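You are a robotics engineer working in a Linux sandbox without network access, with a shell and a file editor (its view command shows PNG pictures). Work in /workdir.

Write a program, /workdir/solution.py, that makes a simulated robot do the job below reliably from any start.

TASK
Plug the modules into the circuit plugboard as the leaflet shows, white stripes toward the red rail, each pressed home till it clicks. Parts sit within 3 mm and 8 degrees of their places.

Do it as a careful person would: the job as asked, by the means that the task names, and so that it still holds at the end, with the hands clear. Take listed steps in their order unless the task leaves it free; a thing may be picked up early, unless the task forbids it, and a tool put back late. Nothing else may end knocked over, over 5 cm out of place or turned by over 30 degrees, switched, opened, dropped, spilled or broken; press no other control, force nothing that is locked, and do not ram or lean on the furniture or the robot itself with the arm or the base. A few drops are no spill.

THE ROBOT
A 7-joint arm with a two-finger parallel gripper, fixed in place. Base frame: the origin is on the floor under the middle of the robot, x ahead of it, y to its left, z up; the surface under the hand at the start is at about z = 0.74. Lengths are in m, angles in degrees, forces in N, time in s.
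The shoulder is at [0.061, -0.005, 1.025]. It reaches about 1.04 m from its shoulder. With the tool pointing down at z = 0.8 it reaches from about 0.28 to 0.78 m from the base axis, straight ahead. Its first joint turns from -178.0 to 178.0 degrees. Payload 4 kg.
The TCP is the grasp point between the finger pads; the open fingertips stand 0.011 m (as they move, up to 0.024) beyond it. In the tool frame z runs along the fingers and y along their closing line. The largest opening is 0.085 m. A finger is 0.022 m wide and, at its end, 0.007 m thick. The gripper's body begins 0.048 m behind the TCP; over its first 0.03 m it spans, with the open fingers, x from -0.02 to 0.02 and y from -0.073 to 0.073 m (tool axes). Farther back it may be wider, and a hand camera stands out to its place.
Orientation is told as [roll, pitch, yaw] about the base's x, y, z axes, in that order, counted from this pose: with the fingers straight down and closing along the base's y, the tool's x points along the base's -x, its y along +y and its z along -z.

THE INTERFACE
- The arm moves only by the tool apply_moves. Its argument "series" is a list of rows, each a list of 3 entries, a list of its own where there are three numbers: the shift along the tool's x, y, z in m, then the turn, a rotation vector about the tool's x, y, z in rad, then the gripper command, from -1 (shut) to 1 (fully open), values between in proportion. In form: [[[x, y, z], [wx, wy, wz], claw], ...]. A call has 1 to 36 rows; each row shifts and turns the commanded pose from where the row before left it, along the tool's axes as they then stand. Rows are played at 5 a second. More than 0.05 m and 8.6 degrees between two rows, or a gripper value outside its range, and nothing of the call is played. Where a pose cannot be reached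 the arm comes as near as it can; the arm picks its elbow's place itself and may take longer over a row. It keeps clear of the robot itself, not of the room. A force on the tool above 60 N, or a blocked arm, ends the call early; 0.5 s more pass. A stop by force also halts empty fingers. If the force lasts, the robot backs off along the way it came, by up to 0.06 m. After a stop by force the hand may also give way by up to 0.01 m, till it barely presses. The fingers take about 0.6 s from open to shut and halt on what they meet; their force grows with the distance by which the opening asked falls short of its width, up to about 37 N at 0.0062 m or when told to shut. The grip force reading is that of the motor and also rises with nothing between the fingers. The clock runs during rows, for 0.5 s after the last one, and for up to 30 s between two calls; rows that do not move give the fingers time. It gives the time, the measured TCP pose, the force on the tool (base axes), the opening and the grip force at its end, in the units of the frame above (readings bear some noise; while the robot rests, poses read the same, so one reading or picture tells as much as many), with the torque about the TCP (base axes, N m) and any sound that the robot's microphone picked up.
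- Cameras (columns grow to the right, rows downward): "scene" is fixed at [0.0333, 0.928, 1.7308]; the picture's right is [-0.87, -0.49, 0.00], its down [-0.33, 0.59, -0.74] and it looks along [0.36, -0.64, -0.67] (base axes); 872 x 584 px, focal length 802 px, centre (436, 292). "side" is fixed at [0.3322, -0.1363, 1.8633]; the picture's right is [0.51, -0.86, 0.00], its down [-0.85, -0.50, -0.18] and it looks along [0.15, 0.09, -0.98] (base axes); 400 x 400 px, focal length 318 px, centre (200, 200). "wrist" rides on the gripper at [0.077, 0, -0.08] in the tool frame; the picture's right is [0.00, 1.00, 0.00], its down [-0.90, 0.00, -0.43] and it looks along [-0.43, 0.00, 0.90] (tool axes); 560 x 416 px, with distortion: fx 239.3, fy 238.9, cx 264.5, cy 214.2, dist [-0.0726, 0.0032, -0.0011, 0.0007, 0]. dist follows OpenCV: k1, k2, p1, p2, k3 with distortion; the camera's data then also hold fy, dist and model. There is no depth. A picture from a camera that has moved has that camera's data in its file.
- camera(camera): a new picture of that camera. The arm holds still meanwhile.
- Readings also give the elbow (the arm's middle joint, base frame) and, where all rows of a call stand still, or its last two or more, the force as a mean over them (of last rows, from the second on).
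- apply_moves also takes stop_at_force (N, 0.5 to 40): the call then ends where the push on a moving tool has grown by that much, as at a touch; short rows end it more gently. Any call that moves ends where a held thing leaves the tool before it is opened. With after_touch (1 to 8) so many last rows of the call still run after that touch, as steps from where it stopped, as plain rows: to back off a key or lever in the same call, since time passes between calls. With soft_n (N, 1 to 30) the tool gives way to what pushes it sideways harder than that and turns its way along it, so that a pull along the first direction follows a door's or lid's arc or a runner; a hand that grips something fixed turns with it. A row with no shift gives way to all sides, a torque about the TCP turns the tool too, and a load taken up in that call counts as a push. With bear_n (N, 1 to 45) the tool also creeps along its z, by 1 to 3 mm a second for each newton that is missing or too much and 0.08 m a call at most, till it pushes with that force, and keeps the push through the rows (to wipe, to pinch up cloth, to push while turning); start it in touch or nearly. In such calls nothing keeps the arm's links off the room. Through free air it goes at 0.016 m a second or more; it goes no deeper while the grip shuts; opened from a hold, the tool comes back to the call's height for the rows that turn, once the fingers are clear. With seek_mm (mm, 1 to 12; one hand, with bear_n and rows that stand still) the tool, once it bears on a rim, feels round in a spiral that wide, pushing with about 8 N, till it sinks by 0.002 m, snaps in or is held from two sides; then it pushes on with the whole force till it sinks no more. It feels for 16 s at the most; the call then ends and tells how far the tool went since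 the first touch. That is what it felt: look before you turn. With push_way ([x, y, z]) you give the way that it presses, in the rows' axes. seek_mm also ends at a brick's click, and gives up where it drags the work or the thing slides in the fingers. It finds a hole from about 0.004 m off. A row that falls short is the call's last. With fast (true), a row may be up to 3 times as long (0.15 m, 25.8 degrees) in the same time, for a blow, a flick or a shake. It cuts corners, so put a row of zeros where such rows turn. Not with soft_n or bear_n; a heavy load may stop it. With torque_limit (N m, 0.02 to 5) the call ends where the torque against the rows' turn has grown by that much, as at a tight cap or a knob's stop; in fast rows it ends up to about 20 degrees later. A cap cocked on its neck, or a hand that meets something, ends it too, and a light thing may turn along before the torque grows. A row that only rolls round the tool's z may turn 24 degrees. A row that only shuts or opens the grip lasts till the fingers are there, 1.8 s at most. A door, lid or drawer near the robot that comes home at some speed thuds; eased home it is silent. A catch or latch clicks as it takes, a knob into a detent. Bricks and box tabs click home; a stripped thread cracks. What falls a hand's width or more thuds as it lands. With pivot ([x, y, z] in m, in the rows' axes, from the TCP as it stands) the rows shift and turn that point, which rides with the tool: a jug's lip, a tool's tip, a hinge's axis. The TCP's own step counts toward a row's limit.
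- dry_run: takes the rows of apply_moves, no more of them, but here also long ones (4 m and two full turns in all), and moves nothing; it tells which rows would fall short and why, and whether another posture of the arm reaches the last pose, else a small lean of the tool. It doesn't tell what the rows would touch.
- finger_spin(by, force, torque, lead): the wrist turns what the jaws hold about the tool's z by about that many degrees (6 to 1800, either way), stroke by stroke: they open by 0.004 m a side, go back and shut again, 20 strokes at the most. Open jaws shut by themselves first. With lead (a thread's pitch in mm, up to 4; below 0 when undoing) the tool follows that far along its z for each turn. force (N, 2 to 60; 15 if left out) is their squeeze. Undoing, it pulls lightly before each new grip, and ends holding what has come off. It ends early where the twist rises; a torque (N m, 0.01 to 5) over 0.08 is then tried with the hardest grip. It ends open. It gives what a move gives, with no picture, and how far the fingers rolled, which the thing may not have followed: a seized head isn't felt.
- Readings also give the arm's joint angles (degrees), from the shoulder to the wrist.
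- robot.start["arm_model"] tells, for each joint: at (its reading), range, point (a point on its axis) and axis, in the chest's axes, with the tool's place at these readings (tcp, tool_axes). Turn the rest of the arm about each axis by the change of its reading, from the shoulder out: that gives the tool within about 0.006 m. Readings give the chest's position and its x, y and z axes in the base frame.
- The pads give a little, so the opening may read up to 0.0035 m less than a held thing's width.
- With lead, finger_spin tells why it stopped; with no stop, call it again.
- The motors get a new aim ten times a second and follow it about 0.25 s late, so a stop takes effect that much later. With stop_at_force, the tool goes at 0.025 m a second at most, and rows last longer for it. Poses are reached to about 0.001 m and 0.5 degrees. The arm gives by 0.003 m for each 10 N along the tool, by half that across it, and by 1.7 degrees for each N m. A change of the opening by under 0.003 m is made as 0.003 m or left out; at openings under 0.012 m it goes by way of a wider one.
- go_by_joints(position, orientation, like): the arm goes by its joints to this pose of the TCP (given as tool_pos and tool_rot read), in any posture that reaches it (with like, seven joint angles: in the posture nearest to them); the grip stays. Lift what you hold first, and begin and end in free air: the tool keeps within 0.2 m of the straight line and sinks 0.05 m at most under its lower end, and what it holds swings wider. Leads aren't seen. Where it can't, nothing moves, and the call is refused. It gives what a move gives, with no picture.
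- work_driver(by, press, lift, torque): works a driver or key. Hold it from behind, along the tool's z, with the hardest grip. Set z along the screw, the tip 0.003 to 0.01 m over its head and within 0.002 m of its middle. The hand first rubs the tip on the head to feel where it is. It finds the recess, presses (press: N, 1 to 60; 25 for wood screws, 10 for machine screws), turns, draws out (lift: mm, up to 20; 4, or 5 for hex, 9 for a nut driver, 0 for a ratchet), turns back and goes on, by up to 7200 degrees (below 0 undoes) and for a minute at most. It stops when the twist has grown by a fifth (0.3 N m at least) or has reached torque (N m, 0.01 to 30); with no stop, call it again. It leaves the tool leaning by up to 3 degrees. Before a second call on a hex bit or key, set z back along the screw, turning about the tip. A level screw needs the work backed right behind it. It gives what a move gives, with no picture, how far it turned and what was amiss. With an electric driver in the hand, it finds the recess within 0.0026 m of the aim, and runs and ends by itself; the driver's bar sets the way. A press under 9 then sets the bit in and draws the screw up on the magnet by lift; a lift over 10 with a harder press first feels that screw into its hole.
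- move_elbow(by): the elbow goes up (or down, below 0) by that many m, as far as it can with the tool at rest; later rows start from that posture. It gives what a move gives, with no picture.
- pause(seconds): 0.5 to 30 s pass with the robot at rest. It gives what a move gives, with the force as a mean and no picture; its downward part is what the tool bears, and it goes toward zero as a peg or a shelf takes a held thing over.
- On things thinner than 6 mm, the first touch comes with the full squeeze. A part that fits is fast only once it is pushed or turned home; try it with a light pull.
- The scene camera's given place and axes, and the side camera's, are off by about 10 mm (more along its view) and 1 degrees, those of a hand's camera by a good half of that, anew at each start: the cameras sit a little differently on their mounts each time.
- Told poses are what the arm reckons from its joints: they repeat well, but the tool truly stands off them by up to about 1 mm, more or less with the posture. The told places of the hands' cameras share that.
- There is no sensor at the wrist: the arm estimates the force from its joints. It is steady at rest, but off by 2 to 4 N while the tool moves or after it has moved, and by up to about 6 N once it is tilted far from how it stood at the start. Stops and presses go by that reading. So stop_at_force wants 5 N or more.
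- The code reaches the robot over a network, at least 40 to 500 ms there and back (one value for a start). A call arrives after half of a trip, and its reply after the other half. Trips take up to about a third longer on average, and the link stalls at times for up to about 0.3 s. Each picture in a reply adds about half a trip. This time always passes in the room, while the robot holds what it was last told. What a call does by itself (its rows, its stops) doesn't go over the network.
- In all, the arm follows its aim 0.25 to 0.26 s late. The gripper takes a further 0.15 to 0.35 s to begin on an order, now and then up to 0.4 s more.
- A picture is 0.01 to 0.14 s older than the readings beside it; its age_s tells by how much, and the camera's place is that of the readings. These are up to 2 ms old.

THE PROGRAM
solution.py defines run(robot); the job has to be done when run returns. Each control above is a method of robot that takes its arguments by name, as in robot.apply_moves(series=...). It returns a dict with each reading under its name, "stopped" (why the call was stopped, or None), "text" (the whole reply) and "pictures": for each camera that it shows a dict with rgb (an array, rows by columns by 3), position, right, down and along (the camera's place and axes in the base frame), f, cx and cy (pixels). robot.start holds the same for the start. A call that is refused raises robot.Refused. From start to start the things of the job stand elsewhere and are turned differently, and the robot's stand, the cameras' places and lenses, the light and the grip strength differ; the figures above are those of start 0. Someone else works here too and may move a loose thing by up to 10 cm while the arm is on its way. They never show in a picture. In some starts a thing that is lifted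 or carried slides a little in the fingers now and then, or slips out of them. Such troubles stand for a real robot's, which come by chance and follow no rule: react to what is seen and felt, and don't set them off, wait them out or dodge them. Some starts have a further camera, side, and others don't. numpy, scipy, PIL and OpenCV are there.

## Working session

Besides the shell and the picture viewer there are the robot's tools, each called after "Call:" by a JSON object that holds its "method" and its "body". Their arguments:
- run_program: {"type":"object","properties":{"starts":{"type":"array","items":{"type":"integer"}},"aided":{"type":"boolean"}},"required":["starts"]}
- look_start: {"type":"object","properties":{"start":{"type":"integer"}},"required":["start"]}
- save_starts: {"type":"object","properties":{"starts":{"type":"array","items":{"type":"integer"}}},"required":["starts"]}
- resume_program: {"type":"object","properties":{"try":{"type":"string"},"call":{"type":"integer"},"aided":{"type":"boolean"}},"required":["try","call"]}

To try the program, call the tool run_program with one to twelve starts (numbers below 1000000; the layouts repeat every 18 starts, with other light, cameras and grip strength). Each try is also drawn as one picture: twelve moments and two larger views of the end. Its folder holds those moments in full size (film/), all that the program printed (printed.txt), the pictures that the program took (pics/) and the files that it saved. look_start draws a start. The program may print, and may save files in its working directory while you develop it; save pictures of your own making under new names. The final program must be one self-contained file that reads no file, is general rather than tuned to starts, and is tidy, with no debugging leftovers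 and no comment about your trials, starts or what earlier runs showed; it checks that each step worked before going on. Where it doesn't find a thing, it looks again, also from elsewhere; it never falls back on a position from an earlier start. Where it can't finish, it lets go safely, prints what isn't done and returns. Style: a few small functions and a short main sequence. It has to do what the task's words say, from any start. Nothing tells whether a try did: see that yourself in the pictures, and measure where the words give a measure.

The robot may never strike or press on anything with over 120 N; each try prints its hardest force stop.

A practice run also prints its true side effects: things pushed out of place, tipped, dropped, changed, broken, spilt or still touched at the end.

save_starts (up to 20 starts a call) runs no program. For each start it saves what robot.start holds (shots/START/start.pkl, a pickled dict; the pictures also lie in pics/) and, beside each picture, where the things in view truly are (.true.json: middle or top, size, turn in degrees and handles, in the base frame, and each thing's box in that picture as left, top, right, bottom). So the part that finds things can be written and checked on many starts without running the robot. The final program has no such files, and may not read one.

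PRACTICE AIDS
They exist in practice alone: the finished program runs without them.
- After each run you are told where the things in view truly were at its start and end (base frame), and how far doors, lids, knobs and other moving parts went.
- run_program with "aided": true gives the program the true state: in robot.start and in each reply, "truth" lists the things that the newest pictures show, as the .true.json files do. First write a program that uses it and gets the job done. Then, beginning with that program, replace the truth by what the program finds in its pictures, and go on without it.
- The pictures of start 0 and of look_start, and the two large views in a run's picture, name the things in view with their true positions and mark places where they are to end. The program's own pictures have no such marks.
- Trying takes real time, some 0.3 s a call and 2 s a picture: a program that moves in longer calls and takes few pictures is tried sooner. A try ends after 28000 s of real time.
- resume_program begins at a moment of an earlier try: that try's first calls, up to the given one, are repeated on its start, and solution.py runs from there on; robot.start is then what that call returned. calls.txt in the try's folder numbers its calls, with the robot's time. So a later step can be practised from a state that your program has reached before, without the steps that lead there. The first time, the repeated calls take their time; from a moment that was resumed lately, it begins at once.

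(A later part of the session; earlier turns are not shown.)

```bash
cd /workdir && cat src/p5_fit.py src/p6_plan.py
```

```text
# ---------------------------------------------------------------- measuring a module

# A body's redness and blueness, their spreads along and across the hue, and its range of brightness.
COLOURS = {
    "link": (0.05, 0.02, 0.15, 0.05, -4.0, -1.1), "fuse": (0.01, 0.0, 0.05, 0.025, -0.08, 1.0),
    "beige resistor": (0.145, -0.235, 0.055, 0.02, -0.35, 0.3), "blue resistor": (-0.29, 0.45, 0.15, 0.1, -1.2, 0.3),
    "diode": (0.3, 0.42, 0.14, 0.08, -1.3, 0.3), "red lamp": (0.85, -0.08, 0.2, 0.08, -1.0, 0.3),
    "yellow lamp": (0.17, -0.82, 0.2, 0.05, -0.7, 0.4), "green lamp": (-0.5, -0.41, 0.18, 0.09, -1.3, 0.3),
    "orange lamp": (0.56, -0.56, 0.13, 0.05, -0.6, 0.4),
}
STRIPE_COLOUR = (0.02, -0.02, 0.12, 0.08, -0.4, 1.0)
STRIPE_SPAN, ROUNDING = (0.0108, 0.0162), 0.0002
TOP_PARTS = {"link": (0.012, 0.0013), "fuse": (0.011, 0.0028), "resistor": (0.008, 0.0031), "diode": (0.0055, 0.002)}
PATCH_CELL, PATCH_SIZE = 0.0005, 192
ALIKE_TURNS = pose(turn(np.outer(np.arange(4) * np.pi / 2, (0, 1, 0)))[:, None] @ turn([0 * UP, np.pi * UP])).reshape(8, 4, 4)


def striped(kind):
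    return kind == "diode" or kind.endswith("lamp")


def same_turns(kind):
    """The turns that leave a module as it was."""
    return ALIKE_TURNS[:1 if striped(kind) else 2]


def likeness(shade, colour, shadow=0.0):
    """From 0 to 1: how well each pixel's tones match a colour that may lie in so deep a shadow."""
    red, blue, along, across, darkest, lightest = colour
    x, y = unit(np.float32([red, blue]) if np.hypot(red, blue) > 0.1 else np.float32([1, -1]))
    red, blue, light = shade[..., 0] - red, shade[..., 1] - blue, shade[..., 2]
    off = (((red * x + blue * y) / along) ** 2 + ((blue * x - red * y) / across) ** 2
           + ((light - np.clip(light, darkest - shadow, lightest)) / 0.12) ** 2)
    return 1 / (1 + (off / 4) ** 2)


def local_black(shade):
    """A link's colour in a patch, where it may shine or lie in a shadow: that of the darkest grey area of its size."""
    middle, hue = shade[36:-36, 36:-36], COLOURS["link"][:5]
    greys = np.where((likeness(middle, (*hue, 0)) > 0.5) & (middle[..., 2] > -3), middle[..., 2], 0)
    return *hue, np.clip(np.sort(greys, None)[round(0.0006 / PATCH_CELL ** 2)], -1.3, -0.8)


@dataclass
class Sketch:
    """What a module shows, as samples of lines (point, step, sideways offset) and of faces (point, area vector)."""
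    lines: np.ndarray
    faces: np.ndarray
    white: np.ndarray


def line_samples(a, b, radius=0.0):
    """Samples of an edge, or of both outlines of a rod."""
    count = max(1, round(np.linalg.norm(np.subtract(b, a)) / (0.003 if radius else 0.0055)))
    step = np.subtract(b, a) / count
    return [[*(a + step * (k + 0.5)), *step, offset] for k in range(count) for offset in {-radius, radius}]


def detail_lines(kind):
    """The pins, the part on top and the borders of the stripe."""
    rods = [((0, y, -0.011), (0, y, -0.022), 0.0018) for y in (-PIN_PITCH / 2, PIN_PITCH / 2)]
    if kind.endswith("lamp"):
        rods.append(((0, 0, 0.011), (0, 0, 0.017), 0.0045))
    else:
        half, radius = TOP_PARTS[kind.split()[-1]]
        rods.append(((0, -half, 0.0115), (0, half, 0.0115), radius))
    if kind.endswith("resistor"):
        rods += [((-0.002, y, 0.014), (0.002, y, 0.014), 0.0009) for y in (-0.0039, 0, 0.0039)]
        rods += [((0, side * 0.009, 0.0115), (0, side * 0.014, 0.0115), 0.0007) for side in (-1, 1)]
    if striped(kind):
        for y in STRIPE_SPAN:
            bends = [(-BODY[0], y, -0.002), (-BODY[0], y, BODY[2]), (BODY[0], y, BODY[2]), (BODY[0], y, -0.002)]
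            rods += [(a, b, 0.0) for a, b in zip(bends, bends[1:])]
    return [row for rod in rods for row in line_samples(*rod)]


@functools.cache
def sketch(kind=None):
    """The sketch of a kind of module, or of the bare body."""
    corners = grid(*[(-1, 1)] * 3) * (BODY - ROUNDING)
    lines = [row for a, b in itertools.combinations(corners, 2) if (a != b).sum() == 1 for row in line_samples(a, b)]
    counts, faces = np.array([3, 7, 3] if kind else [2, 4, 2]), []
    for axis, side in itertools.product(range(3), (-1, 1)):
        ticks = [[side] if k == axis else (np.arange(n) + 0.5) * 2 / n - 1 for k, n in enumerate(counts)]
        area = np.prod(np.delete(2 * BODY / counts, axis))
        faces += [[*point, *(np.eye(3)[axis] * side * area)] for point in grid(*ticks) * BODY]
    faces = np.array(faces)
    white = bool(kind and striped(kind)) & (faces[:, 1] > 0.01) & (faces[:, 2] > -0.002) & (faces[:, 4] == 0)
    faces[white, 1] = (faces[white, 1] + 2 * np.mean(STRIPE_SPAN)) / 3
    return Sketch(np.float32(lines + (detail_lines(kind) if kind else [])), np.float32(faces), white)


class Patch:
    """The part of a view around a point, redrawn as if the camera had aimed at it, with what a fit reads."""

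    def __init__(self, view, target, kind, white, obstacles, in_hand=False):
        self.eye, self.distance = view.eye, np.linalg.norm(target - view.eye)
        along = unit(target - view.eye)
        right = unit(np.cross(view.frame[:3, 1], along))
        self.axes = np.column_stack([right, np.cross(along, right), along])
        ticks = (np.arange(PATCH_SIZE) - PATCH_SIZE / 2) * PATCH_CELL
        plane = target + ticks[None, :, None] * self.axes[:, 0] + ticks[:, None, None] * self.axes[:, 1]
        shade = sample(tones(view, white), view.pixels(plane))
        fronts = plane[::4, ::4] + (view.eye - plane[::4, ::4]) * 0.012 / self.distance
        free = np.float32(~obstacles.pierced(view.eye, fronts.reshape(-1, 3))).reshape(fronts.shape[:2])
        unhidden = np.ones(view.rgb.shape[:2], np.float32) if in_hand else view.unhidden()
        self.seen = (sample(unhidden, view.pixels(plane)) > 0.99) * cv2.resize(free, shade.shape[:2])
        dx, dy = [cv2.Sobel(shade * np.float32([2, 2, 1]), -1, *order, scale=1 / 8) for order in ((1, 0), (0, 1))]
        energy = cv2.GaussianBlur((dx * dx + dy * dy).sum(2), (0, 0), 3) + 0.012 ** 2
        grain = np.dstack([(dy * dy - dx * dx).sum(2), -2 * (dx * dy).sum(2)]) / energy[..., None]
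        colour = local_black(shade) if kind == "link" else COLOURS[kind]
        body, stripe = likeness(shade, colour), likeness(shade, STRIPE_COLOUR)
        foreign = 1 - likeness(shade, colour, shadow=0.7)
        self.maps = np.dstack([grain / 2, 0.65 * body - 0.35 * foreign, stripe - body]) * self.seen[..., None]
        self.maps, self.blurred = np.float32(self.maps), {}

    def project(self, frames, points):
        local = (points @ np.float32(np.swapaxes(frames[:, :3, :3], 1, 2) @ self.axes)
                 + np.float32((frames[:, None, :3, 3] - self.eye) @ self.axes))
        return (local[..., 0] + 1j * local[..., 1]) * (np.float32(self.distance / PATCH_CELL) / local[..., 2])

    def read(self, places, blur):
        if blur not in self.blurred:
            gain = np.float32([max(1, blur / 0.0009)] * 2 + [1, 1])
            self.blurred[blur] = cv2.GaussianBlur(self.maps, (0, 0), blur / PATCH_CELL) * gain
        return sample(self.blurred[blur], np.stack([places.real, places.imag], -1) + PATCH_SIZE / 2)

    def score(self, frames, drawing, blur, common=0.0):
        """How well the picture shows the sketch at each pose: about the mm of line that are confirmed.

        The more common the body's colour is in its surroundings, the less it counts.
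        """
        lines, faces = drawing.lines, drawing.faces
        eyes = np.float32(np.einsum("nij,ni->nj", frames[:, :3, :3], self.eye - frames[:, :3, 3]))[:, None]
        way = 1 / (eyes - lines[:, :3] + 1e-12)
        middle, reach = -lines[:, :3] * way, np.float32(BODY - ROUNDING - 1e-4) * abs(way)
        enter, leave = middle - reach, middle + reach
        enter = np.maximum(np.maximum(enter[..., 0], enter[..., 1]), enter[..., 2])
        leave = np.minimum(np.minimum(leave[..., 0], leave[..., 1]), leave[..., 2])
        places = self.project(frames, lines[:, :3])
        steps = self.project(frames, lines[:, :3] + lines[:, 3:6]) - places
        length = abs(steps) + 1e-6
        heading = steps / length
        values = self.read(places + 1j * heading * lines[:, 6] / PATCH_CELL, blur)
        heading *= heading
        along = values[..., 0] * heading.real + values[..., 1] * heading.imag - 0.15 * (lines[:, 6] != 0)
        total = (along * length * ((enter > leave) | (leave < 0))).sum(1) * PATCH_CELL * 1000
        areas = np.maximum(eyes[:, 0] @ faces[:, 3:].T - (faces[:, :3] * faces[:, 3:]).sum(1), 0) / self.distance
        values = self.read(self.project(frames, faces[:, :3]), blur)
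        return total + (np.where(drawing.white, values[..., 3], values[..., 2] - common) * areas).sum(1) * 1.2e5


@functools.cache
def all_attitudes():
    """Rotations that cover the ways a bare body can lie, its alike turns taken as one."""
    count = np.arange(110) + 0.5
    slope, bearing = np.arccos(count / len(count)), count * np.pi * (3 - 5 ** 0.5)
    angles = [(b, s, spin) for b, s in zip(bearing, slope) for spin in np.radians(range(0, 90, 15))]
    return Rotation.from_euler("ZXZ", angles).as_matrix() @ turn([np.pi / 2, 0, 0])


def distinct(frames, scores, count, turns):
    """The best poses that differ from each other by more than one of the turns, and their scores."""
    order, kept = np.argsort(-scores), []
    while len(order) and len(kept) < count:
        kept.append(order[0])
        distance, angle = apart(frames[order, None], frames[order[0]] @ turns)
        order = order[((distance > 0.003) | (angle > 14)).all(1)]
    return frames[kept], scores[kept]


def levelled(frames):
    """The frames, each tilted about its upper face till that lies level."""
    axes = frames[np.arange(len(frames)), :3, abs(frames[:, 2, :3]).argmax(1)]
    axes = axes * np.sign(axes[:, 2:])
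    return pose(turn(np.cross(axes, UP)) @ frames[:, :3, :3], frames[:, :3, 3] + (axes - UP) * BODY[2])


def fit_module(patches, kind, target, solids):
    """Poses of a module near the target that the patches bear out, the best first, and their scores."""
    solids, probes = solids.near(target, 0.05), grid((-1, 0, 1), (-1, 1), (-1, 0, 1)) * BODY
    common = 0.3 if kind == "link" else 0.0

    def scorer(drawing, blur):
        def score(frames):
            depths = solids.depths(carry(frames, probes).reshape(-1, 3)).max(0, initial=0).reshape(len(frames), -1)
            sunk = np.maximum(depths - 0.0015, 0).sum(1)
            level = np.exp((abs(frames[:, 2, :3]).max(1) - 1) / 0.0004)
            return sum(patch.score(frames, drawing, blur, common) - 1.5e3 * sunk + 6 * level for patch in patches)
        return score

    ticks = (-0.012, -0.006, 0, 0.006, 0.012)
    frames = pose(all_attitudes()[:, None], target + grid(ticks, ticks, (-0.008, 0, 0.008))[1::2]).reshape(-1, 4, 4)
    scores = np.concatenate([scorer(sketch(), 0.002)(part) for part in np.array_split(frames, 24)])
    frames = frames[np.argsort(-scores)[:160]]
    frames, _ = distinct(*climb(scorer(sketch(), 0.0014), frames, 0.003, 0.15, 7, 12), 24, ALIKE_TURNS)
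    frames, _ = distinct(*climb(scorer(sketch(), 0.0008), frames, 0.0015, 0.08, 8, 16), 5, ALIKE_TURNS)
    frames = (frames[:, None] @ ALIKE_TURNS).reshape(-1, 4, 4)
    frames, _ = distinct(*climb(scorer(sketch(kind), 0.0006), frames, 0.001, 0.07, 7, 12), 5, same_turns(kind))
    frames = np.concatenate([frames, levelled(frames[:2])])
    return distinct(*climb(scorer(sketch(kind), 0.0004), frames, 0.0006, 0.04, 14, 32), 5, same_turns(kind))


def evidence(patches, kind, frame):
    """How surely a module lies at a pose: it has to fit, and fit worse when shifted, as a mere strip would not."""
    ways = unit(frame[:3, :3].T[abs(frame[2, :3]) < 0.8] * (0.008, 0.008, 0)) * 0.008
    shifts = np.concatenate([ways, -ways])[:, None] + grid(*[(-0.0007, 0, 0.0007)] * 3)
    frames = shifted(frame, np.concatenate([[np.zeros(3)], *shifts]))
    scores = sum(patch.score(frames, sketch(kind), 0.0006) for patch in patches) / max(len(patches), 1)
    return min(scores[0] / 2, scores[0] - scores[1:].max()) if patches else 0


# ---------------------------------------------------------------- spotting modules

def blob_places(charts, cells):
    """Places, two cm or so apart, at which the charts show a blob of a module's size; the clearest first."""
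    blobs = np.array([cv2.GaussianBlur(cv2.medianBlur(chart, 5), (0, 0), 1.2) - cv2.GaussianBlur(chart, (0, 0), 5)
                      for chart in charts])
    merits = blobs + 0.15 * (blobs == ndimage.maximum_filter(blobs, (5, 11, 11)))
    left, places = cells[blobs > 0.04][np.argsort(-merits[blobs > 0.04])], []
    while len(left) and len(places) < 300:
        places.append(left[0])
        left = left[np.linalg.norm((left - left[0])[:, :2], axis=1) > 0.018]
    return places


def spot_modules(views, white, board):
    """For each kind, the places where the views show its colour. On the white board, the fuse shows by its shades."""
    cells = np.stack(np.broadcast_arrays(MAP_X[::2], MAP_Y[::2, None], np.reshape([0.012, 0.022, 0.031], (3, 1, 1))), -1)
    beyond = (abs((cells - board[:3, 3]) @ board[:3, :2]) - BOARD[:2] / 2).max(-1)
    aboard = beyond < 0
    cells[..., 2] += np.where(aboard, BOARD_TOP, TABLE_Z)
    total, weights = np.zeros(aboard.shape + (len(COLOURS),), np.float32), np.full(aboard.shape, 0.05, np.float32)
    for view in views:
        weight = ramp(unit(view.eye - cells)[..., 2], 0.65, 0.9)
        near = weight > 0
        pixels = view.pixels(cells[near])
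        behind = view.eye + (cells[near] - view.eye) * 1.3
        weight[near] *= (sample(view.unhidden(), pixels) > 0.99) & (
            aboard[near] | ~BOARD_BOXES.at(board).grown(0.001).pierced(view.eye, behind))
        shade = sample(tones(view, white), pixels)
        total[near] += np.stack([likeness(shade, colour) for colour in COLOURS.values()], -1) * weight[near, None]
        weights += weight
    spots = {}
    for kind, charts in zip(COLOURS, np.moveaxis(total / weights[..., None], -1, 0).copy()):
        if kind == "fuse":
            charts[aboard] = (1 - charts[aboard]) / 2
        charts[(beyond < 0.009) & (beyond > -0.004)] = 0
        spots[kind] = blob_places(charts, cells)
    return spots


# ---------------------------------------------------------------- choosing grips

SIDE_ROOM, HOVER = 0.0025, 0.035
REGRIP_COST, FIRM_HOLD = 5.0, 3.0


def module_boxes(kind):
    """The body, the pins and the part on top."""
    length, height = (0.0045, 0.020) if kind.endswith("lamp") else (0.013, 0.0146)
    return Boxes.spanning(np.outer(BODY, (-1, 1)).ravel(), (-0.002, 0.002, -0.0115, 0.0115, -BODY[2] - PIN_LENGTH, 0),
                          (-0.004, 0.004, -length, length, 0, height))


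@dataclass
class Grips:
    """Tool poses in a module's frame, the widths gripped, and how poor a hold each gives."""
    poses: np.ndarray
    widths: np.ndarray
    flaws: np.ndarray

    def __getitem__(self, which):
        return Grips(self.poses[which], self.widths[which], self.flaws[which])


def rated_grips(poses):
    """Judges grips by how much of each pad bears on the module, how centrally, and how squarely."""
    closing, ticks = poses[:, :3, 1], grid(*[np.linspace(-0.9, 0.9, 10)] * 2)
    by_ends = np.int32(abs(closing[:, 1]) > abs(closing[:, 0]))
    normal, across = np.eye(3)[by_ends, None], np.eye(3)[1 - by_ends, None]
    widths, flaws = np.round(2 * abs(closing) @ BODY / 0.002) * 0.002, 0
    face = (ticks[:, :1] * across + ticks[:, 1:] * UP) * BODY
    for side in (-1, 1):
        x, _, z = carry(np.linalg.inv(poses), face + side * normal * BODY).T
        padded = (ramp(abs(x), 0.012, 0.010) * ramp(z - fingertip(widths), 0.001, -0.001)).T + 1e-6
        area = padded.mean(1) * 4 * BODY[2] * (across[:, 0] @ BODY)
        off_centre = np.linalg.norm((face * padded[..., None]).sum(1), axis=1) / padded.sum(1)
        flaws = np.maximum(flaws, (0.00018 / area) ** 2 + (off_centre / 0.009) ** 2)
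    skew = np.degrees(np.arccos(np.minimum(abs(closing).max(1), 1)))
    return Grips(poses, widths, flaws + np.where(skew > 0.1, FIRM_HOLD + skew / 4, 0))


@functools.cache
def square_grips():
    """Grips across the sides or the ends, from all round, at several depths and offsets (mm)."""
    options = grid((0, 1), (-1, 1), np.radians(range(0, 360, 10)), (-7.5, -6, -4, -2, 0, 2, 4, 7), (-8, -3, 0, 3, 8))
    axis, side, angle, depth, offset = options.T[..., None]
    closing, across = side * np.eye(3)[np.int32(axis[:, 0])], np.eye(3)[1 - np.int32(axis[:, 0])]
    fingers = np.sin(angle) * across - np.cos(angle) * UP
    broad, tips = np.cross(closing, fingers), fingertip(2 * abs(closing) @ BODY)[:, None]
    grips = rated_grips(pose(np.stack([broad, closing, fingers], -1), (depth / 1000 - tips) * fingers + offset / 1000 * broad))
    return grips[grips.flaws < 14]


@functools.cache
def all_grips():
    """The square grips and many skewed ones, which reach into tight or far places."""
    random, square = np.random.default_rng(0), square_grips()
    poses = square.poses[random.choice(np.nonzero(square.flaws < 4)[0], 40000)]
    steps = random.normal(size=(2, len(poses), 3))
    poses = pose(turn(steps[0] * 0.15)) @ poses @ pose(position=steps[1] * (0.003, 0, 0.002))
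    parts = [square] + [rated_grips(part) for part in np.split(poses, 10)]
    grips = Grips(*[np.concatenate(column) for column in zip(*[(part.poses, part.widths, part.flaws) for part in parts])])
    return grips[grips.flaws < 20]


def way_out(tools):
    """The direction in which open fingers leave a module: as nearly upward as the pads allow."""
    closing = tools[..., :3, 1]
    return unit(UP - closing * closing[..., 2:])


def grip_costs(arm, frame, grips, obstacles):
    """For each grip on a module at a pose: how awkward it is to have the hand there (infinite: it can't be)."""
    tools = frame @ grips.poses
    lean = np.degrees(np.arccos(np.clip(-tools[:, 2, 2], -1, 1)))
    usable, costs = (lean < 63) & (abs(tools[:, 2, 1]) < 0.72), np.full(len(tools), np.inf)
    for rise in (0, HOVER):
        usable[usable] = arm.reaches(shifted(tools[usable], rise * way_out(tools[usable])))
    close = obstacles.near(frame[:3, 3], 0.14)
    for width in np.unique(grips.widths[usable]):
        which, opened = np.nonzero(usable & (grips.widths == width))[0], finger_boxes(width + 2 * SIDE_ROOM)
        gaps = clearance(tools[which], opened + finger_boxes(width), close, 0.008)
        for rise in (0.4 * HOVER, HOVER):
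            slanting = (gaps > -0.002) & (abs(tools[which, 2, 1]) > 0.15)
            above = shifted(tools[which[slanting]], rise * way_out(tools[which[slanting]]))
            gaps[slanting] = np.minimum(gaps[slanting], clearance(above, opened, close, 0.008))
        which, gaps = which[gaps > -0.002], gaps[gaps > -0.002]
        room = clearance(tools[which], HAND_BODY, obstacles.near(frame[:3, 3], 0.42))
        cost = (lean[which] / 45) ** 2 + 8 * np.exp(-gaps / 0.0012) + 10 * np.exp(-np.maximum(room, 0) / 0.006)
        costs[which] = np.where(room > 0.005, cost, np.inf)
    return costs


def resting_places(board, obstacles):
    """Poses in which to let go of a module on a clear spot before the board, and those in which it then rests.

    It is laid on a side, stood on an end, or tipped from upside down far enough to fall on its side.
    """
    spots = grid((0.44, 0.41, 0.38), board[1, 3] + np.arange(-0.3, 0.31, 0.05), [TABLE_Z + 0.004])
    room = np.minimum(-obstacles.depths(spots)[1:].max(0), 0.12)
    spot = spots[np.argmax(room - 0.1 * np.linalg.norm(spots - board[:3, 3], axis=1))] * (1, 1, 0)
    rests = [(0, 90, 0), (0, -90, 0), (90, 0, 0), (-90, 0, 0)]
    tips = turn(np.radians([rests + [(0, 122, 0), (0, -122, 0)], rests + rests[:2]]))
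    rotations = (turn(np.outer(np.radians(range(0, 360, 30)), UP))[:, None] @ tips[:, None]).reshape(2, -1, 3, 3)
    return pose(rotations, spot + (TABLE_Z + abs(rotations[..., 2, :]) @ BODY)[..., None] * UP)


def upright(frame):
    return frame[2, 2] > 0.99


class Plan:
    """The cheapest way on from a grip: to the slot, or to a stop (table or tray holes) that offers a better grip."""

    def __init__(self, arm, slots, stops, rests, obstacles):
        self.arm, self.slots, self.stops, self.rests, self.obstacles = arm, slots, stops, rests, obstacles

    def placing(self, frames, grips):
        """For each pose and grip, the cost of leaving the module there. Pins need a firm hold."""
        firmness = np.where(grips.flaws < FIRM_HOLD, grips.flaws, np.inf)
        return np.array([grip_costs(self.arm, frame, grips, self.obstacles) + (firmness if upright(frame) else 0)
                         for frame in frames])

    def stop_values(self):
        """For each stop, the cost of all that follows it."""
        grips = square_grips()
        taking = np.array([grip_costs(self.arm, frame, grips, self.obstacles) for frame in self.rests]) + grips.flaws
        stopping, onward = self.placing(self.stops, grips), self.placing(self.slots, grips).min(0)
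        for _ in range(3):
            values = REGRIP_COST + (taking + onward).min(1)
            onward = np.minimum(onward, (stopping + values[:, None]).min(0))
        return values

    def choose(self, grips, taking):
        """The best grip, given the cost of taking each; and the pose to bring the module to."""
        best = np.argsort(taking + grips.flaws)[:min(np.isfinite(taking).sum(), 2500)]
        grips, taking = grips[best], (taking + grips.flaws)[best]
        costs = taking + self.placing(self.slots, grips)
        if costs.min(initial=np.inf) > taking.min(initial=np.inf) + REGRIP_COST + 2:
            costs = np.vstack([costs, taking + self.placing(self.stops, grips) + self.stop_values[:, None]])
        if not np.isfinite(costs).any():
            raise Setback("no grip leads to the slot")
        goal, grip = np.unravel_index(costs.argmin(), costs.shape)
        self.cost = costs.min()
        return grips[grip], np.concatenate([self.slots, self.stops])[goal]
```

```bash
cd /workdir && cat src/p7_look.py src/p8_act.py
```

```text
# ---------------------------------------------------------------- what the robot knows of the table

PRESENT = 36
UNSEEN_BOXES = TABLE_BOXES + Boxes.spanning((0.15, 1.3, -1, 1, TABLE_Z, 0.82), (0.8, 1.3, -1, 1, TABLE_Z, 1.02))


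@dataclass(eq=False)
class Module:
    kind: str
    frame: np.ndarray
    hold: Grips = None
    clicked: bool = False

    @property
    def place(self):
        return self.frame[:3, 3]

    def load(self):
        """Its boxes in the frame of the tool that holds it."""
        return module_boxes(self.kind).at(np.linalg.inv(self.hold.poses))


class Bench:
    """The arm, the camera's mount, and where the board, the fixtures and the modules are believed to be."""

    def __init__(self, robot):
        self.arm, self.mount, self.surveys = Arm(robot), np.eye(4), 0
        self.board = self.white = self.held = None
        self.mishaps, self.vacant = [], []
        self.fixtures, self.holes, self.loose, self.plugged = UNSEEN_BOXES, np.zeros((0, 4, 4)), [], 0

    def slot(self, step):
        return self.board @ slot_in_board(*CIRCUIT[step][1:])

    def solids(self):
        return self.fixtures if self.board is None else self.fixtures + BOARD_BOXES.at(self.board)

    def obstacles(self, besides=None):
        boxes = [module_boxes(CIRCUIT[step][0]).at(self.slot(step)) for step in range(self.plugged)]
        boxes += [module_boxes(module.kind).at(module.frame) for module in self.loose if module is not besides]
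        return sum(boxes, self.solids())

    def look(self):
        picture = self.arm.call("camera", camera="wrist")["pictures"]["wrist"]
        return View(picture, self.arm.tool, self.arm.state["finger_gap"], self.mount)

    def look_from(self, tools):
        """A list with the view from the first of the tool poses that can be reached; empty if none can."""
        for tool in tools:
            if self.arm.travel(tool, self.obstacles()):
                return [self.look()]
        return []

    def patches(self, views, kind, place, besides=None):
        obstacles = self.obstacles(besides).near(place, 0.15)
        return [Patch(view, place, kind, self.white, obstacles) for view in views]

    def plan(self, module):
        """The ways to bring a module to the next slot."""
        obstacles = self.obstacles(module)
        free = [hole for hole in self.holes if clearance(shifted(hole, UP * 0.004)[None], Boxes(pose()[None], BODY[None]), obstacles) > 0.002]
        stops, rests = [np.array([*frames, *free]) for frames in resting_places(self.board, obstacles)]
        return Plan(self.arm, self.slot(self.plugged) @ same_turns(module.kind), stops, rests, obstacles)


def overlook(bench, x, y, pitch):
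    """A view from high above the table, from as near to x, y as the arm can go."""
    tools = [pitched_pose((x - back, y, 0.96 - 0.0012 * pitch), 180, pitch) for back in np.arange(0, 0.25, 0.04)]
    return bench.look_from([tool for tool in tools if bench.arm.reaches(tool)])


def find_board(bench):
    """Finds the empty board by its sockets and calibrates the camera on them."""
    views = []
    for y, (x, pitch) in itertools.product((0.06, -0.1, 0.22), ((0.66, 25), (0.52, 0))):
        views += overlook(bench, x, y, pitch)
        board = guess_board(views)
        if board is not None and len(views) > 1:
            break
    else:
        raise Setback("the board isn't found")
    x, y = min(board[0, 3], 0.62), board[1, 3]
    for place, yaw, pitch in (((x, y - 0.06, 0.91), 90, 30), ((x - 0.05, y + 0.08, 0.92), 100, -12), ((x, y + 0.06, 0.91), 270, 30)):
        views += bench.look_from([pitched_pose(place, yaw, pitch)])
    board, mount, matches = adjust_board(views, board, np.eye(4))
    if matches < 50:
        raise Setback("the camera isn't calibrated")
    bench.board, bench.mount, bench.white = board, mount, board_white(views, board)
    return views


def best_views(views, place):
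    """The three views that show a place most steeply, closely and wholly."""
    around = place + grid((-0.015, 0.015), (-0.015, 0.015), [0])
    merits = [unit(view.eye - place)[2] ** 2 / np.linalg.norm(view.eye - place)
              * sample(view.unhidden(), view.pixels(around)).mean() ** 2 for view in views]
    return [views[k] for k in np.argsort(merits)[::-1][:3] if merits[k] > 0]


def among(place, others, radius):
    """How many of the other places lie within a radius of a place."""
    return sum(np.linalg.norm(place - other) < radius for other in others)


def sightings(bench, views, kind, places, count):
    """Fits a kind of module at the places in turn, till so many are certain; yields each with its sureness."""
    certain = []
    for tried, place in enumerate(places):
        if len(certain) >= count and tried >= count + 3:
            break
        patches = [] if among(place, certain, 0.022) else bench.patches(best_views(views, place), kind, place)
        if patches:
            module = Module(kind, fit_module(patches, kind, place, bench.solids())[0][0])
            sureness = evidence(patches, kind, module.frame) - 15 * among(module.place, bench.vacant, 0.015)
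            if sureness > 1.4 * PRESENT and not among(module.place, certain, 0.016):
                certain.append(module.place)
            yield sureness, module


def find_modules(bench, views, edges):
    """Takes stock of the modules that aren't plugged in yet; searches longest for the kind that is needed next."""
    known, bench.loose, found = bench.loose, [], []
    wanted = [kind for kind, _, _ in CIRCUIT[bench.plugged:]]
    taken = [bench.slot(step)[:3, 3] for step in range(bench.plugged)]
    for kind, spots in spot_modules(views, bench.white, bench.board).items():
        places = [place for place in [module.place for module in known if module.kind == kind] + spots
                  if edges[0] + 0.012 < place[1] < edges[1] - 0.012 and not among(place, taken, 0.022)
                  and bench.solids().depths(place[None]).max() < 0.004]
        if kind in wanted:
            found += sightings(bench, views, kind, places[:100 if kind == wanted[0] else 15], wanted.count(kind))
    for sureness, module in sorted(found, key=lambda pair: -pair[0]):
        if sureness > 0.75 * PRESENT and module.kind in wanted and not among(module.place, taken, 0.016):
            wanted.remove(module.kind)
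            taken.append(module.place)
            bench.loose.append(module)


def survey(bench):
    """Looks over the whole table, each time from slightly other places, and takes stock."""
    bench.arm.opening = FULL_OPENING
    calibration = find_board(bench) if bench.board is None else []
    dx, dy = [(0, 0), (0.04, 0.05), (-0.04, -0.03)][bench.surveys % 3]
    bench.surveys += 1
    lanes = bench.board[1, 3] + np.clip(np.linspace(-0.38, 0.38, 5) + dy, -0.41, 0.41)
    views = [view for x, pitch, ys in ((0.52, 0, lanes), (0.66, 25, lanes[::-1])) for y in ys
             for view in overlook(bench, x + dx, y, pitch)]
    if calibration:
        bench.board, bench.mount, _ = adjust_board(views + calibration, bench.board, bench.mount, (0.005, 0.002))
    else:
        bench.board = adjust_board(views, bench.board)[0]
    edges = find_table_edges(views, bench.white, bench.board)
    trays, bench.fixtures = find_fixtures(views, bench.white, bench.board, edges)
    bench.holes = find_holes(views, trays)
    find_modules(bench, views, edges)


def measure(bench, module):
    """Looks at a module from close by till its pose is beyond doubt."""
    views, sure = [], False
    for _ in range(4):
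        views += bench.look_from(next_viewpoints(bench.arm, module.place, bench.obstacles(module), views))
        if len(views) < 2:
            continue
        patches = bench.patches(views, module.kind, module.place, module)
        frames, scores = fit_module(patches, module.kind, module.place, bench.solids())
        sure = min(evidence(patches, module.kind, frames[0]), 2 * evidence(patches[-1:], module.kind, frames[0])) > PRESENT
        if not sure and len(views) > 2:
            break
        if sure:
            module.frame = levelled(frames)[0] if upright(frames[0]) else frames[0]
            rivals = apart(frames[:, None], frames[0] @ same_turns(module.kind))[1].min(1) > 25
            if scores[0] - scores[rivals].max(initial=0) > 30:
                break
    if not sure:
        bench.vacant.append(module.place)
        raise Setback(f"the {module.kind} isn't where it was")
    bench.board = adjust_board(views, bench.board, slacks=(0.005, 0.002))[0]


def measure_in_hand(bench, module):
    """Corrects the hold on a module by a picture: it can have slid along the pads and turned between them."""
    view = bench.look()
    expected = view.tool @ np.linalg.inv(module.hold.poses)
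    hand = finger_boxes(module.hold.widths + 0.001).at(view.tool)
    patch = Patch(view, expected[:3, 3], module.kind, bench.white, hand, in_hand=True)
    closing = abs(module.hold.poses[:3, 1]).round()

    def scorer(blur):
        def score(frames):
            distance, angle = apart(frames, expected)
            return patch.score(frames, sketch(module.kind), blur) - 6 * np.log1p((distance / 0.002) ** 2 + (angle / 5) ** 2)
        return score

    frames = np.repeat(expected[None], 6, 0)
    frames, _ = climb(scorer(0.001), frames, 0.005 * (1 - closing), 0.2 * closing, 8)
    frames, scores = climb(scorer(0.0005), np.concatenate([expected[None], frames]), 0.0012 * (1 - closing), 0.05 * closing, 10)
    module.frame = frames[scores.argmax()]
    module.hold = rated_grips((np.linalg.inv(module.frame) @ view.tool)[None])[0]
    bench.board = adjust_board([view], bench.board, slacks=(0.005, 0.002))[0]


# ---------------------------------------------------------------- handling a module

def roomiest_opening(tool, width, obstacles):
    """The opening that shares the room best between the module and what stands beside it."""
    rooms = np.array([SIDE_ROOM, 0.004, 0.0055, 0.007])
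    gaps = np.array([clearance(tool[None], finger_boxes(width + 2 * room), obstacles)[0] for room in rooms])
    fits = gaps >= np.minimum(rooms - 0.001, gaps[0] - 0.0002)
    return width + 2 * rooms[fits].max()


def go(bench, goal, obstacles, load=Boxes()):
    if not bench.arm.travel(goal, obstacles, load):
        raise Setback("there is no clear way")


def take(bench, module, grip):
    """Grips a module, if a last look shows it still in its place, and lifts it."""
    arm, tool = bench.arm, module.frame @ grip.poses
    arm.opening = roomiest_opening(tool, grip.widths, bench.obstacles(module))
    go(bench, shifted(tool, HOVER * way_out(tool)), bench.obstacles())
    patches = bench.patches([bench.look()], module.kind, module.place, module)
    if patches[0].seen[76:116, 76:116].mean() > 0.7 and evidence(patches, module.kind, module.frame) < PRESENT / 2:
        raise Setback(f"the {module.kind} has moved")
    arm.slide(tool, step=0.005, stop_at_force=8)
    if apart(arm.tool, tool)[0] > 0.0035:
        raise Setback("the fingers met something")
    bench.held, module.hold, module.clicked = module, grip, False
    if not -0.008 < arm.grip() - grip.widths < 0.003:
        let_go(bench, module)
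        raise Setback(f"the fingers missed the {module.kind}")
    if not arm.slide(shifted(arm.aim, UP * HOVER), step=0.008):
        raise Setback(f"the {module.kind} didn't come up")


def let_go(bench, module):
    """Opens the fingers and draws them off the module."""
    arm = bench.arm
    module.frame = arm.tool @ np.linalg.inv(module.hold.poses)
    arm.open(roomiest_opening(arm.tool, module.hold.widths, bench.obstacles(module)))
    bench.held = module.hold = None
    arm.slide(shifted(arm.aim, HOVER * way_out(arm.aim)), step=0.01)


def lower(arm, tool, quick, beyond):
    """Goes down towards a tool pose, by feel from a height over it on; returns how far above it the tool ends."""
    arm.slide(shifted(tool, UP * quick), step=0.005, stop_at_force=12)
    arm.slide(shifted(tool, -UP * beyond), step=0.002, stop_at_force=6)
    return arm.tool[2, 3] - tool[2, 3]


def push(arm, rows, **options):
    """Presses straight down with the tool at rest; tells whether something clicked."""
    arm.sounds.clear()
    arm.rest(rows, push_way=(arm.aim[:3, :3].T @ -UP).tolist(), **options)
    arm.aim[:3, 3] = arm.tool[:3, 3]
    return any("snap" in sound or "click" in sound for sound in arm.sounds)


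def insert(bench, module, goal, force):
    """Feels the pins of the held module into a pair of holes and pushes; tells whether they went in."""
    arm = bench.arm
    height = lower(arm, goal @ module.hold.poses, PIN_LENGTH + 0.005, 0)
    if height > PIN_LENGTH + 0.01:
        raise Setback(f"something is in the way of the {module.kind}")
    if force > 20 or height > 0.003:
        module.clicked = push(arm, 3, bear_n=force, seek_mm=4)
    if module.clicked:
        return True
    measure_in_hand(bench, module)
    return module.frame[2, 3] - goal[2, 3] < PIN_LENGTH / 2


def put(bench, module, plan, goal):
    """Brings the held module to its goal, or to another one if it has slid too far for that, and lets go."""
    arm = bench.arm
    for _ in range(4):
        go(bench, shifted(goal @ module.hold.poses, UP * HOVER), bench.obstacles(module), module.load())
        if not upright(goal):
            lower(arm, goal @ module.hold.poses, 0.008, 0.002)
            return let_go(bench, module)
        measure_in_hand(bench, module)
        if grip_costs(arm, shifted(goal, UP * 0.004), module.hold[None], plan.obstacles)[0] > 12:
            goal = plan.choose(module.hold[None], np.zeros(1))[1]
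            continue
        in_board = goal[2, 3] > BOARD_TOP + BODY[2] / 2
        if in_board:
            goal = min(bench.slot(bench.plugged) @ same_turns(module.kind), key=lambda slot: apart(slot, goal)[1])
        if insert(bench, module, goal, 42 if in_board else 10):
            return let_go(bench, module)
        arm.slide(shifted(arm.aim, UP * 0.02))
    raise Setback(f"the {module.kind} doesn't find its holes")


def press_home(bench, module):
    """Presses on a module's top with the fingertips, either side of the part there."""
    arm, slot = bench.arm, bench.slot(bench.plugged)
    arm.opening = 0.013
    tips = module.place + UP * (BODY[2] + fingertip(arm.opening))
    yaw = np.degrees(np.arctan2(slot[1, 0], slot[0, 0]))
    tools = [pitched_pose(tips, yaw + side, pitch) for pitch in (0, 10, -10, 20, -20) for side in (90, -90)]
    tools = [shifted(tool, (tool[:3, 2] + UP) * -fingertip(arm.opening)) for tool in tools]
    if not any(arm.travel(shifted(tool, UP * 0.02), bench.obstacles()) for tool in tools if arm.reaches(tool)):
        raise Setback("there is no way to press")
    arm.slide(shifted(arm.aim, -UP * 0.024), step=0.004, stop_at_force=6)
    module.clicked = push(arm, 20, bear_n=45, soft_n=3)
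    if not module.clicked:
        arm.slide(shifted(arm.aim, -UP * 0.005), step=0.001)
    push(arm, 20, bear_n=2, soft_n=3)
    arm.slide(shifted(arm.aim, UP * HOVER))


def free_hand(bench):
    """Lays down what the hand still holds, and lifts the fingers clear."""
    arm, module = bench.arm, bench.held
    arm.slide(shifted(arm.aim, HOVER * (way_out(arm.aim) if module is None else UP)))
    if module is not None and arm.state["finger_gap"] > 0.012:
        obstacles = bench.obstacles(module)
        stops = resting_places(bench.board, obstacles)[0]
        costs = [grip_costs(arm, stop, module.hold[None], obstacles)[0] for stop in stops]
        tools = stops[np.argsort(costs)[:6]] @ module.hold.poses
        any(arm.travel(shifted(tool, UP * HOVER), obstacles, module.load()) for tool in tools)
        arm.slide(shifted(arm.aim, UP * (TABLE_Z - arm.aim[2, 3])), step=0.005, stop_at_force=6)
    if module is not None:
        let_go(bench, module)


# ---------------------------------------------------------------- the job

def move_on(bench, module):
    """Takes a module by the best grip that hasn't failed yet, and brings it to the next slot or nearer to that."""
    plan, grips = bench.plan(module), all_grips()
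    costs = grip_costs(bench.arm, module.frame, grips, plan.obstacles)
    for mishap in bench.mishaps:
        distance, angle = apart(module.frame @ grips.poses, mishap)
        costs += 6 * np.exp(-(distance / 0.01) ** 2 - (angle / 20) ** 2)
    grip, goal = plan.choose(grips, costs)
    bench.mishaps.append(module.frame @ grip.poses)
    take(bench, module, grip)
    put(bench, module, plan, goal)
    bench.mishaps.pop()


def plug_in(bench, module):
    """Works a module into the next slot, in as many grips as it takes, and checks that it is home."""
    presses = 0
    for _ in range(9):
        measure(bench, module)
        slots = bench.slot(bench.plugged) @ same_turns(module.kind)
        offset, askew = module.place - slots[0, :3, 3], apart(slots, module.frame)[1].min()
        if np.linalg.norm(offset[:2]) > 0.004 or offset[2] > PIN_LENGTH - 0.002 or askew > 12 or presses == 3:
            move_on(bench, module)
            presses = 0
        elif offset[2] < 0.002 and (module.clicked or presses):
            return
        else:
            press_home(bench, module)
            presses += 1
    raise Setback(f"the {module.kind} doesn't get home")


def next_module(bench, attempt):
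    """A module for the next step: one that lies on the board, else the most upright; on later attempts, another."""
    kind = CIRCUIT[bench.plugged][0]
    modules = sorted([module for module in bench.loose if module.kind == kind], key=lambda module: -module.frame[2, 2])
    if not modules:
        raise Setback(f"no {kind} is to be seen")
    aboard = [module for module in modules if BOARD_BOXES.at(bench.board).depths(module.place[None] - UP * 0.03).max() > 0]
    return aboard[0] if aboard else modules[attempt // 2 % len(modules)]


def withdraw(bench):
    """Frees the hand and parks it high above the table."""
    try:
        free_hand(bench)
        bench.arm.opening = FULL_OPENING
        bench.arm.travel(pitched_pose((0.45, bench.arm.aim[1, 3] / 2, 1.0), 180, 0), bench.obstacles())
    except Setback as setback:
        print(f"The hand isn't parked: {setback}.")


def run(robot):
    bench, attempt = Bench(robot), 0
    while bench.plugged < len(CIRCUIT) and attempt < 8:
        try:
            if attempt:
                free_hand(bench)
            if attempt or not bench.loose:
                survey(bench)
            module = next_module(bench, attempt)
            plug_in(bench, module)
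            bench.loose.remove(module)
            bench.plugged, attempt = bench.plugged + 1, 0
        except Setback as setback:
            print(f"Step {bench.plugged + 1}: {setback}.")
            attempt += 1
    withdraw(bench)
    for kind, column, row in CIRCUIT[bench.plugged:]:
        print(f"Not done: the {kind} in column {column + 1}, row {row + 1}.")
```

```bash
cd /workdir && cat devlog.py summ.py replay.py build.py; pgrep -af mem.log; ls runs | tail -20; df -h /workdir | tail -1; nproc; free -m
```

```text
# ======== development harness
import pickle, time, traceback
np.set_printoptions(suppress=True, precision=4, linewidth=200)
_LOG = open('log.txt', 'w'); _EV = []; _S = dict(n=0, pics=0, truth=[], t=0)
def _log(*a): print(*a, file=_LOG, flush=True)
_call = Arm.call
def _logged_call(self, control, **kw):
    _S['n'] += 1
    if _S['t'] - _S.setdefault('t0', self.state['time_s']) > 1450: raise RuntimeError('ABORT: too long')
    try: r = _call(self, control, **kw)
    except Exception as e:
        _log('   !!', _S['n'], control, repr(e)[:300]); raise
    if control == 'camera':
        _S['pics'] += 1; _S['truth'] = r.get('truth', [])
        p = {k: v for k, v in r['pictures']['wrist'].items() if k != 'rgb'}
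        _EV.append(('pic', _S['n'], _S['pics'], p, self.tool, self.state['finger_gap'], _S['truth']))
    elif control == 'dry_run':
        if 'would fall short' in r: _log('   ', _S['n'], 'dry', str(r['would fall short'])[:100])
    else:
        _S['t'] = r['time_s']
        o = {k: v for k, v in kw.items() if k not in ('series', 'push_way')}
        if o or r['stopped'] or r.get('heard') or self.shut or len(kw['series']) < 3:
            _log('   ', _S['n'], f"t{r['time_s']:.0f}", len(kw['series']), o, np.round(r['tool_pos'], 4), 'F', r['ft_force'], 'gap', r['finger_gap'], r['grip_force'],
                 (r['stopped'] or '')[:110], r.get('heard') or '', r.get('the tool went since the first touch', ''))
    return r
Arm.call = _logged_call
def _vs_truth(m):
    T = [t for t in _S['truth'] if t['name'] == m.kind + ' module']
    F = m.frame; top = 0.010 if m.kind.endswith('lamp') else 0.003 if m.kind == 'link' else 0.004
    c = F[:3, 3] + F[:3, 2] * (top - 0.014) / 2; tilt = np.degrees(np.arccos(np.clip(F[2, 2], -1, 1))); yaw = np.degrees(np.arctan2(F[1, 0], F[0, 0]))
    s = f'{F[:3, 3].round(4)} yaw {yaw:.0f} tilt {tilt:.0f}'
    if T:
        t = min(T, key=lambda t: np.linalg.norm(c - t['centre'])); k = 360 if striped(m.kind) else 180
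        s += f" ERR {((c - t['centre']) * 1000).round(1)} {(yaw - t['yaw'] + k / 2) % k - k / 2:.0f} {tilt - t['tilt']:.0f}"
    return s
def _wrap(name, before=None, after=None):
    f = globals()[name]
    def g(*a, **k):
        n0, p0, t0 = _S['n'], _S['pics'], time.process_time()
        pre = before(*a, **k) if before else None
        if isinstance(pre, str): _log(f'{name} call {n0}', pre)
        try: r = f(*a, **k)
        except Setback as e:
            if not hasattr(e, 'told'): _log(f'  SETBACK in {name} call {_S["n"]} pic {_S["pics"]}: {e} {_EVS[-6:]}')
            e.told = 1; pickle.dump(_EV, open('events.pkl', 'wb')); raise
        if after: _log(f'{name} calls {n0}-{_S["n"]} pics {p0 + 1}-{_S["pics"]} cpu {time.process_time() - t0:.1f}', after(r, pre, *a, **k))
        return r
    globals()[name] = g
def _lean(T): return f'L{np.degrees(np.arccos(min(1, -T[2, 2]))):.0f}'
def _note(tag, b, m, *more):
    _EV.append((tag, _S['n'], _S['pics'], m.kind, m.frame.copy(), None if m.hold is None else m.hold.poses.copy(), b.board.copy(), b.mount, b.white, *more))
_ev = evidence; _EVS = []
def evidence(p, k, f):
    e = _ev(p, k, f); _EVS.append(round(float(e))); return e
def _evs():
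    s = str(_EVS[-6:]); _EVS.clear(); return s
def _after_survey(r, pre, b):
    _EVS.clear(); _EV.append(('survey', _S['n'], _S['pics'], b.board, b.mount, b.white, b.fixtures.frames, b.fixtures.halves, b.holes, [(m.kind, m.frame) for m in b.loose]))
    return f'board {b.board[:3, 3]} {np.degrees(np.arctan2(b.board[1, 0], b.board[0, 0])):.1f} mount {b.mount[:3, 3]} boxes {len(b.fixtures.frames)} holes {len(b.holes) // 2} modules {len(b.loose)}/{14 - b.plugged}'
def _after_hand(r, pre, b, m):
    _note('hand', b, m, pre[0]); d = np.linalg.inv(pre[0]) @ np.eye(4); e = np.linalg.inv(m.hold.poses)
    return f'slid {((e[:3, 3] - d[:3, 3]) * 1000).round(1)} {apart(d, e)[1]:.1f} board moved {((b.board[:3, 3] - pre[1][:3, 3]) * 1000).round(1)} {_vs_truth(m)}'
_wrap('survey', None, _after_survey)
_wrap('measure', None, lambda r, pre, b, m: (_note('measure', b, m), f'{m.kind} {_vs_truth(m)} ev {_evs()} off slot {((m.place - b.slot(b.plugged)[:3, 3]) * 1000).round(1)}')[1])
_wrap('measure_in_hand', lambda b, m: (m.hold.poses.copy(), b.board.copy()), _after_hand)
_wrap('take', lambda b, m, g: (_note('take', b, m, g.poses), f'w{g.widths:.3f} flaw {g.flaws:.1f} {_lean(m.frame @ g.poses)} at {(m.frame @ g.poses)[:3, 3]}')[1], lambda *a: 'ev ' + _evs())
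_wrap('put', lambda b, m, p, g: f'goal {g[:3, 3]} tilt {np.degrees(np.arccos(min(1, g[2, 2]))):.0f} {_lean(g @ m.hold.poses)} tool {(g @ m.hold.poses)[:3, 3]} cost {p.cost:.1f}')
_wrap('plug_in', lambda b, m: f'======== step {b.plugged + 1} {m.kind} t={_S["t"]:.0f}')
_wrap('press_home', lambda b, m: 'PRESS')
_wrap('free_hand', lambda b: 'FREE HAND')
_run = run
def run(robot):
    try: _run(robot)
    except Exception:
        _log(traceback.format_exc()); print(traceback.format_exc()[-400:])
    _log('end', _S['n'], 'calls', _S['pics'], 'pics', _S['t'], 's, cpu', round(time.process_time()))
    pickle.dump(_EV, open('events.pkl', 'wb'))
import sys,re,glob
# compact digest of a run's log: one line per step
for d in sys.argv[1:]:
    print('##',d); line=''
    for l in open(d+'/log.txt'):
        l=l.rstrip()
        if l.startswith('plug_in'):
            if line: print(line)
            m=re.search(r'call (\d+) =+ step (\d+) (.*) t=(\d+)',l); line=f'{m[2]}.{m[3].split()[0]} c{m[1]} t{m[4]}:'
        elif l.startswith('measure calls'):
            m=re.search(r'tilt (\d+)(?: ERR \[(.*?)\] (\S+) (\S+))? ev \[(.*?)\] off slot \[(.*?)\]',l); ev=[int(x) for x in m[5].split(',')]
            off=[float(x) for x in m[6].split()]; err=max(abs(float(x)) for x in m[2].split()) if m[2] else 0
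            line+=f' m{min(ev[-2:])}'+(f'(n{len(ev)//2+1})' if len(ev)>2 else '')+(f'(E{err:.1f})' if err>1.5 else '')+(f'(z{off[2]:.1f})' if abs(off[0])<5 and abs(off[1])<5 and off[2]>1 else '')
        elif l.startswith('take call '):
            m=re.search(r'w0.0(\d+) flaw (\S+) (L\d+)',l); line+=f' T{m[1]}'+(f'f{m[2]}' if float(m[2])>2.5 else '')+(m[3] if int(m[3][1:])>15 else '')
        elif l.startswith('take calls'):
            m=re.search(r'ev \[(.*?)\]',l)
            if m[1] and int(m[1].split(',')[-1])<40: line+=f'(ev{m[1]})'
        elif l.startswith('put call'):
            m=re.search(r'goal \[(.*?)\] tilt (\d+) (L\d+)',l); z=float(m[1].split()[2])
            line+=' >'+('slot' if z>0.776 else 'tray' if m[2]=='0' else 'table'+m[2])+(m[3] if int(m[3][1:])>15 else '')
        elif l.startswith('measure_in_hand'):
            m=re.search(r'slid \[(.*?)\] (\S+)',l); s=[float(x) for x in m[1].split()]
            line+=' h'+(f'({s[0]:.0f},{s[2]:.0f},{float(m[2]):.0f}°)' if max(map(abs,s))>2.5 or float(m[2])>4 else '')
        elif 'seek_mm' in l: line+=' snap' if 'snap' in l else ' NOSNAP'
        elif l.startswith('press_home'): line+=' PRESS'
        elif 'bear_n' in l and 'snap' in l: line+='+snap'
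        elif 'SETBACK' in l or l.startswith(('survey','end','Trace','  File','ABORT')) or 'Error' in l or '!!' in l:
            if line: print(line)
            line=''; print('  '+re.sub(r' mount \[.*?\]','',l)[:170])
    if line: print(line)
import pickle, glob, numpy as np, cv2
from PIL import Image
import lib as L
class Run:
    def __init__(s, name):
        s.dir=f'runs/{name}'; s.ev=pickle.load(open(s.dir+'/events.pkl','rb'))
        s.pics={e[2]:e for e in s.ev if e[0]=='pic'}
        s.files=sorted(glob.glob(s.dir+'/pics/*_wrist.png'))
        s.files=s.files[len(s.files)-len(s.pics):]
        s.surveys=[e for e in s.ev if e[0]=='survey']
    def view(s,k,mount=None):
        e=s.pics[k]; p=dict(e[3]); p['rgb']=np.array(Image.open(s.files[k-1]).convert('RGB'))
        return L.View(p,e[4],e[5],s.surveys[0][4] if mount is None else mount)
    def solids(s):
        e=s.surveys[0]; return L.Boxes(e[6],e[7])+L.BOARD_BOXES.at(e[3])
    def truth(s,k,m_kind,place):
        T=[t for t in s.pics[k][6] if t['name']==m_kind+' module']
        return min(T,key=lambda t:np.linalg.norm(place-t['centre'])) if T else None
def crop(v,c,r=0.045,size=200):
    p=v.pixels(np.array(c,float));d=np.linalg.norm(np.array(c)-v.eye);h=r/d*v.focal[0]*1.1;s=size/2/h
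    M=np.array([[s,0,size/2-s*p[0]],[0,s,size/2-s*p[1]]])
    return np.uint8(cv2.warpAffine(v.rgb,M,(size,size),flags=cv2.INTER_CUBIC).clip(0,255))[...,::-1].copy()
import glob,sys
s=''.join(open(f).read() for f in sorted(glob.glob('/workdir/src/p*.py')))
open('/workdir/lib.py','w').write(s)
if len(sys.argv)>1:
    extra=''.join(open(f).read() for f in sys.argv[1:] if f!='final')
    open('/workdir/solution.py','w').write(s.rstrip('\n')+'\n'+extra)
009_start9
010_start14
010_start15
010_start16
010_start17
011_start7
012_start0
013_start11
013_start12
013_start2
014_start2
015_start19
015_start20
015_start21
015_start22
015_start25
015_start26
015_start27
015_start32
015_start35
/dev/vda        252G  2.7G   79G   4% /
2
               total        used        free      shared  buff/cache   available
Mem:            3984         353        3537          13         322        3631
Swap:              0           0           0
```

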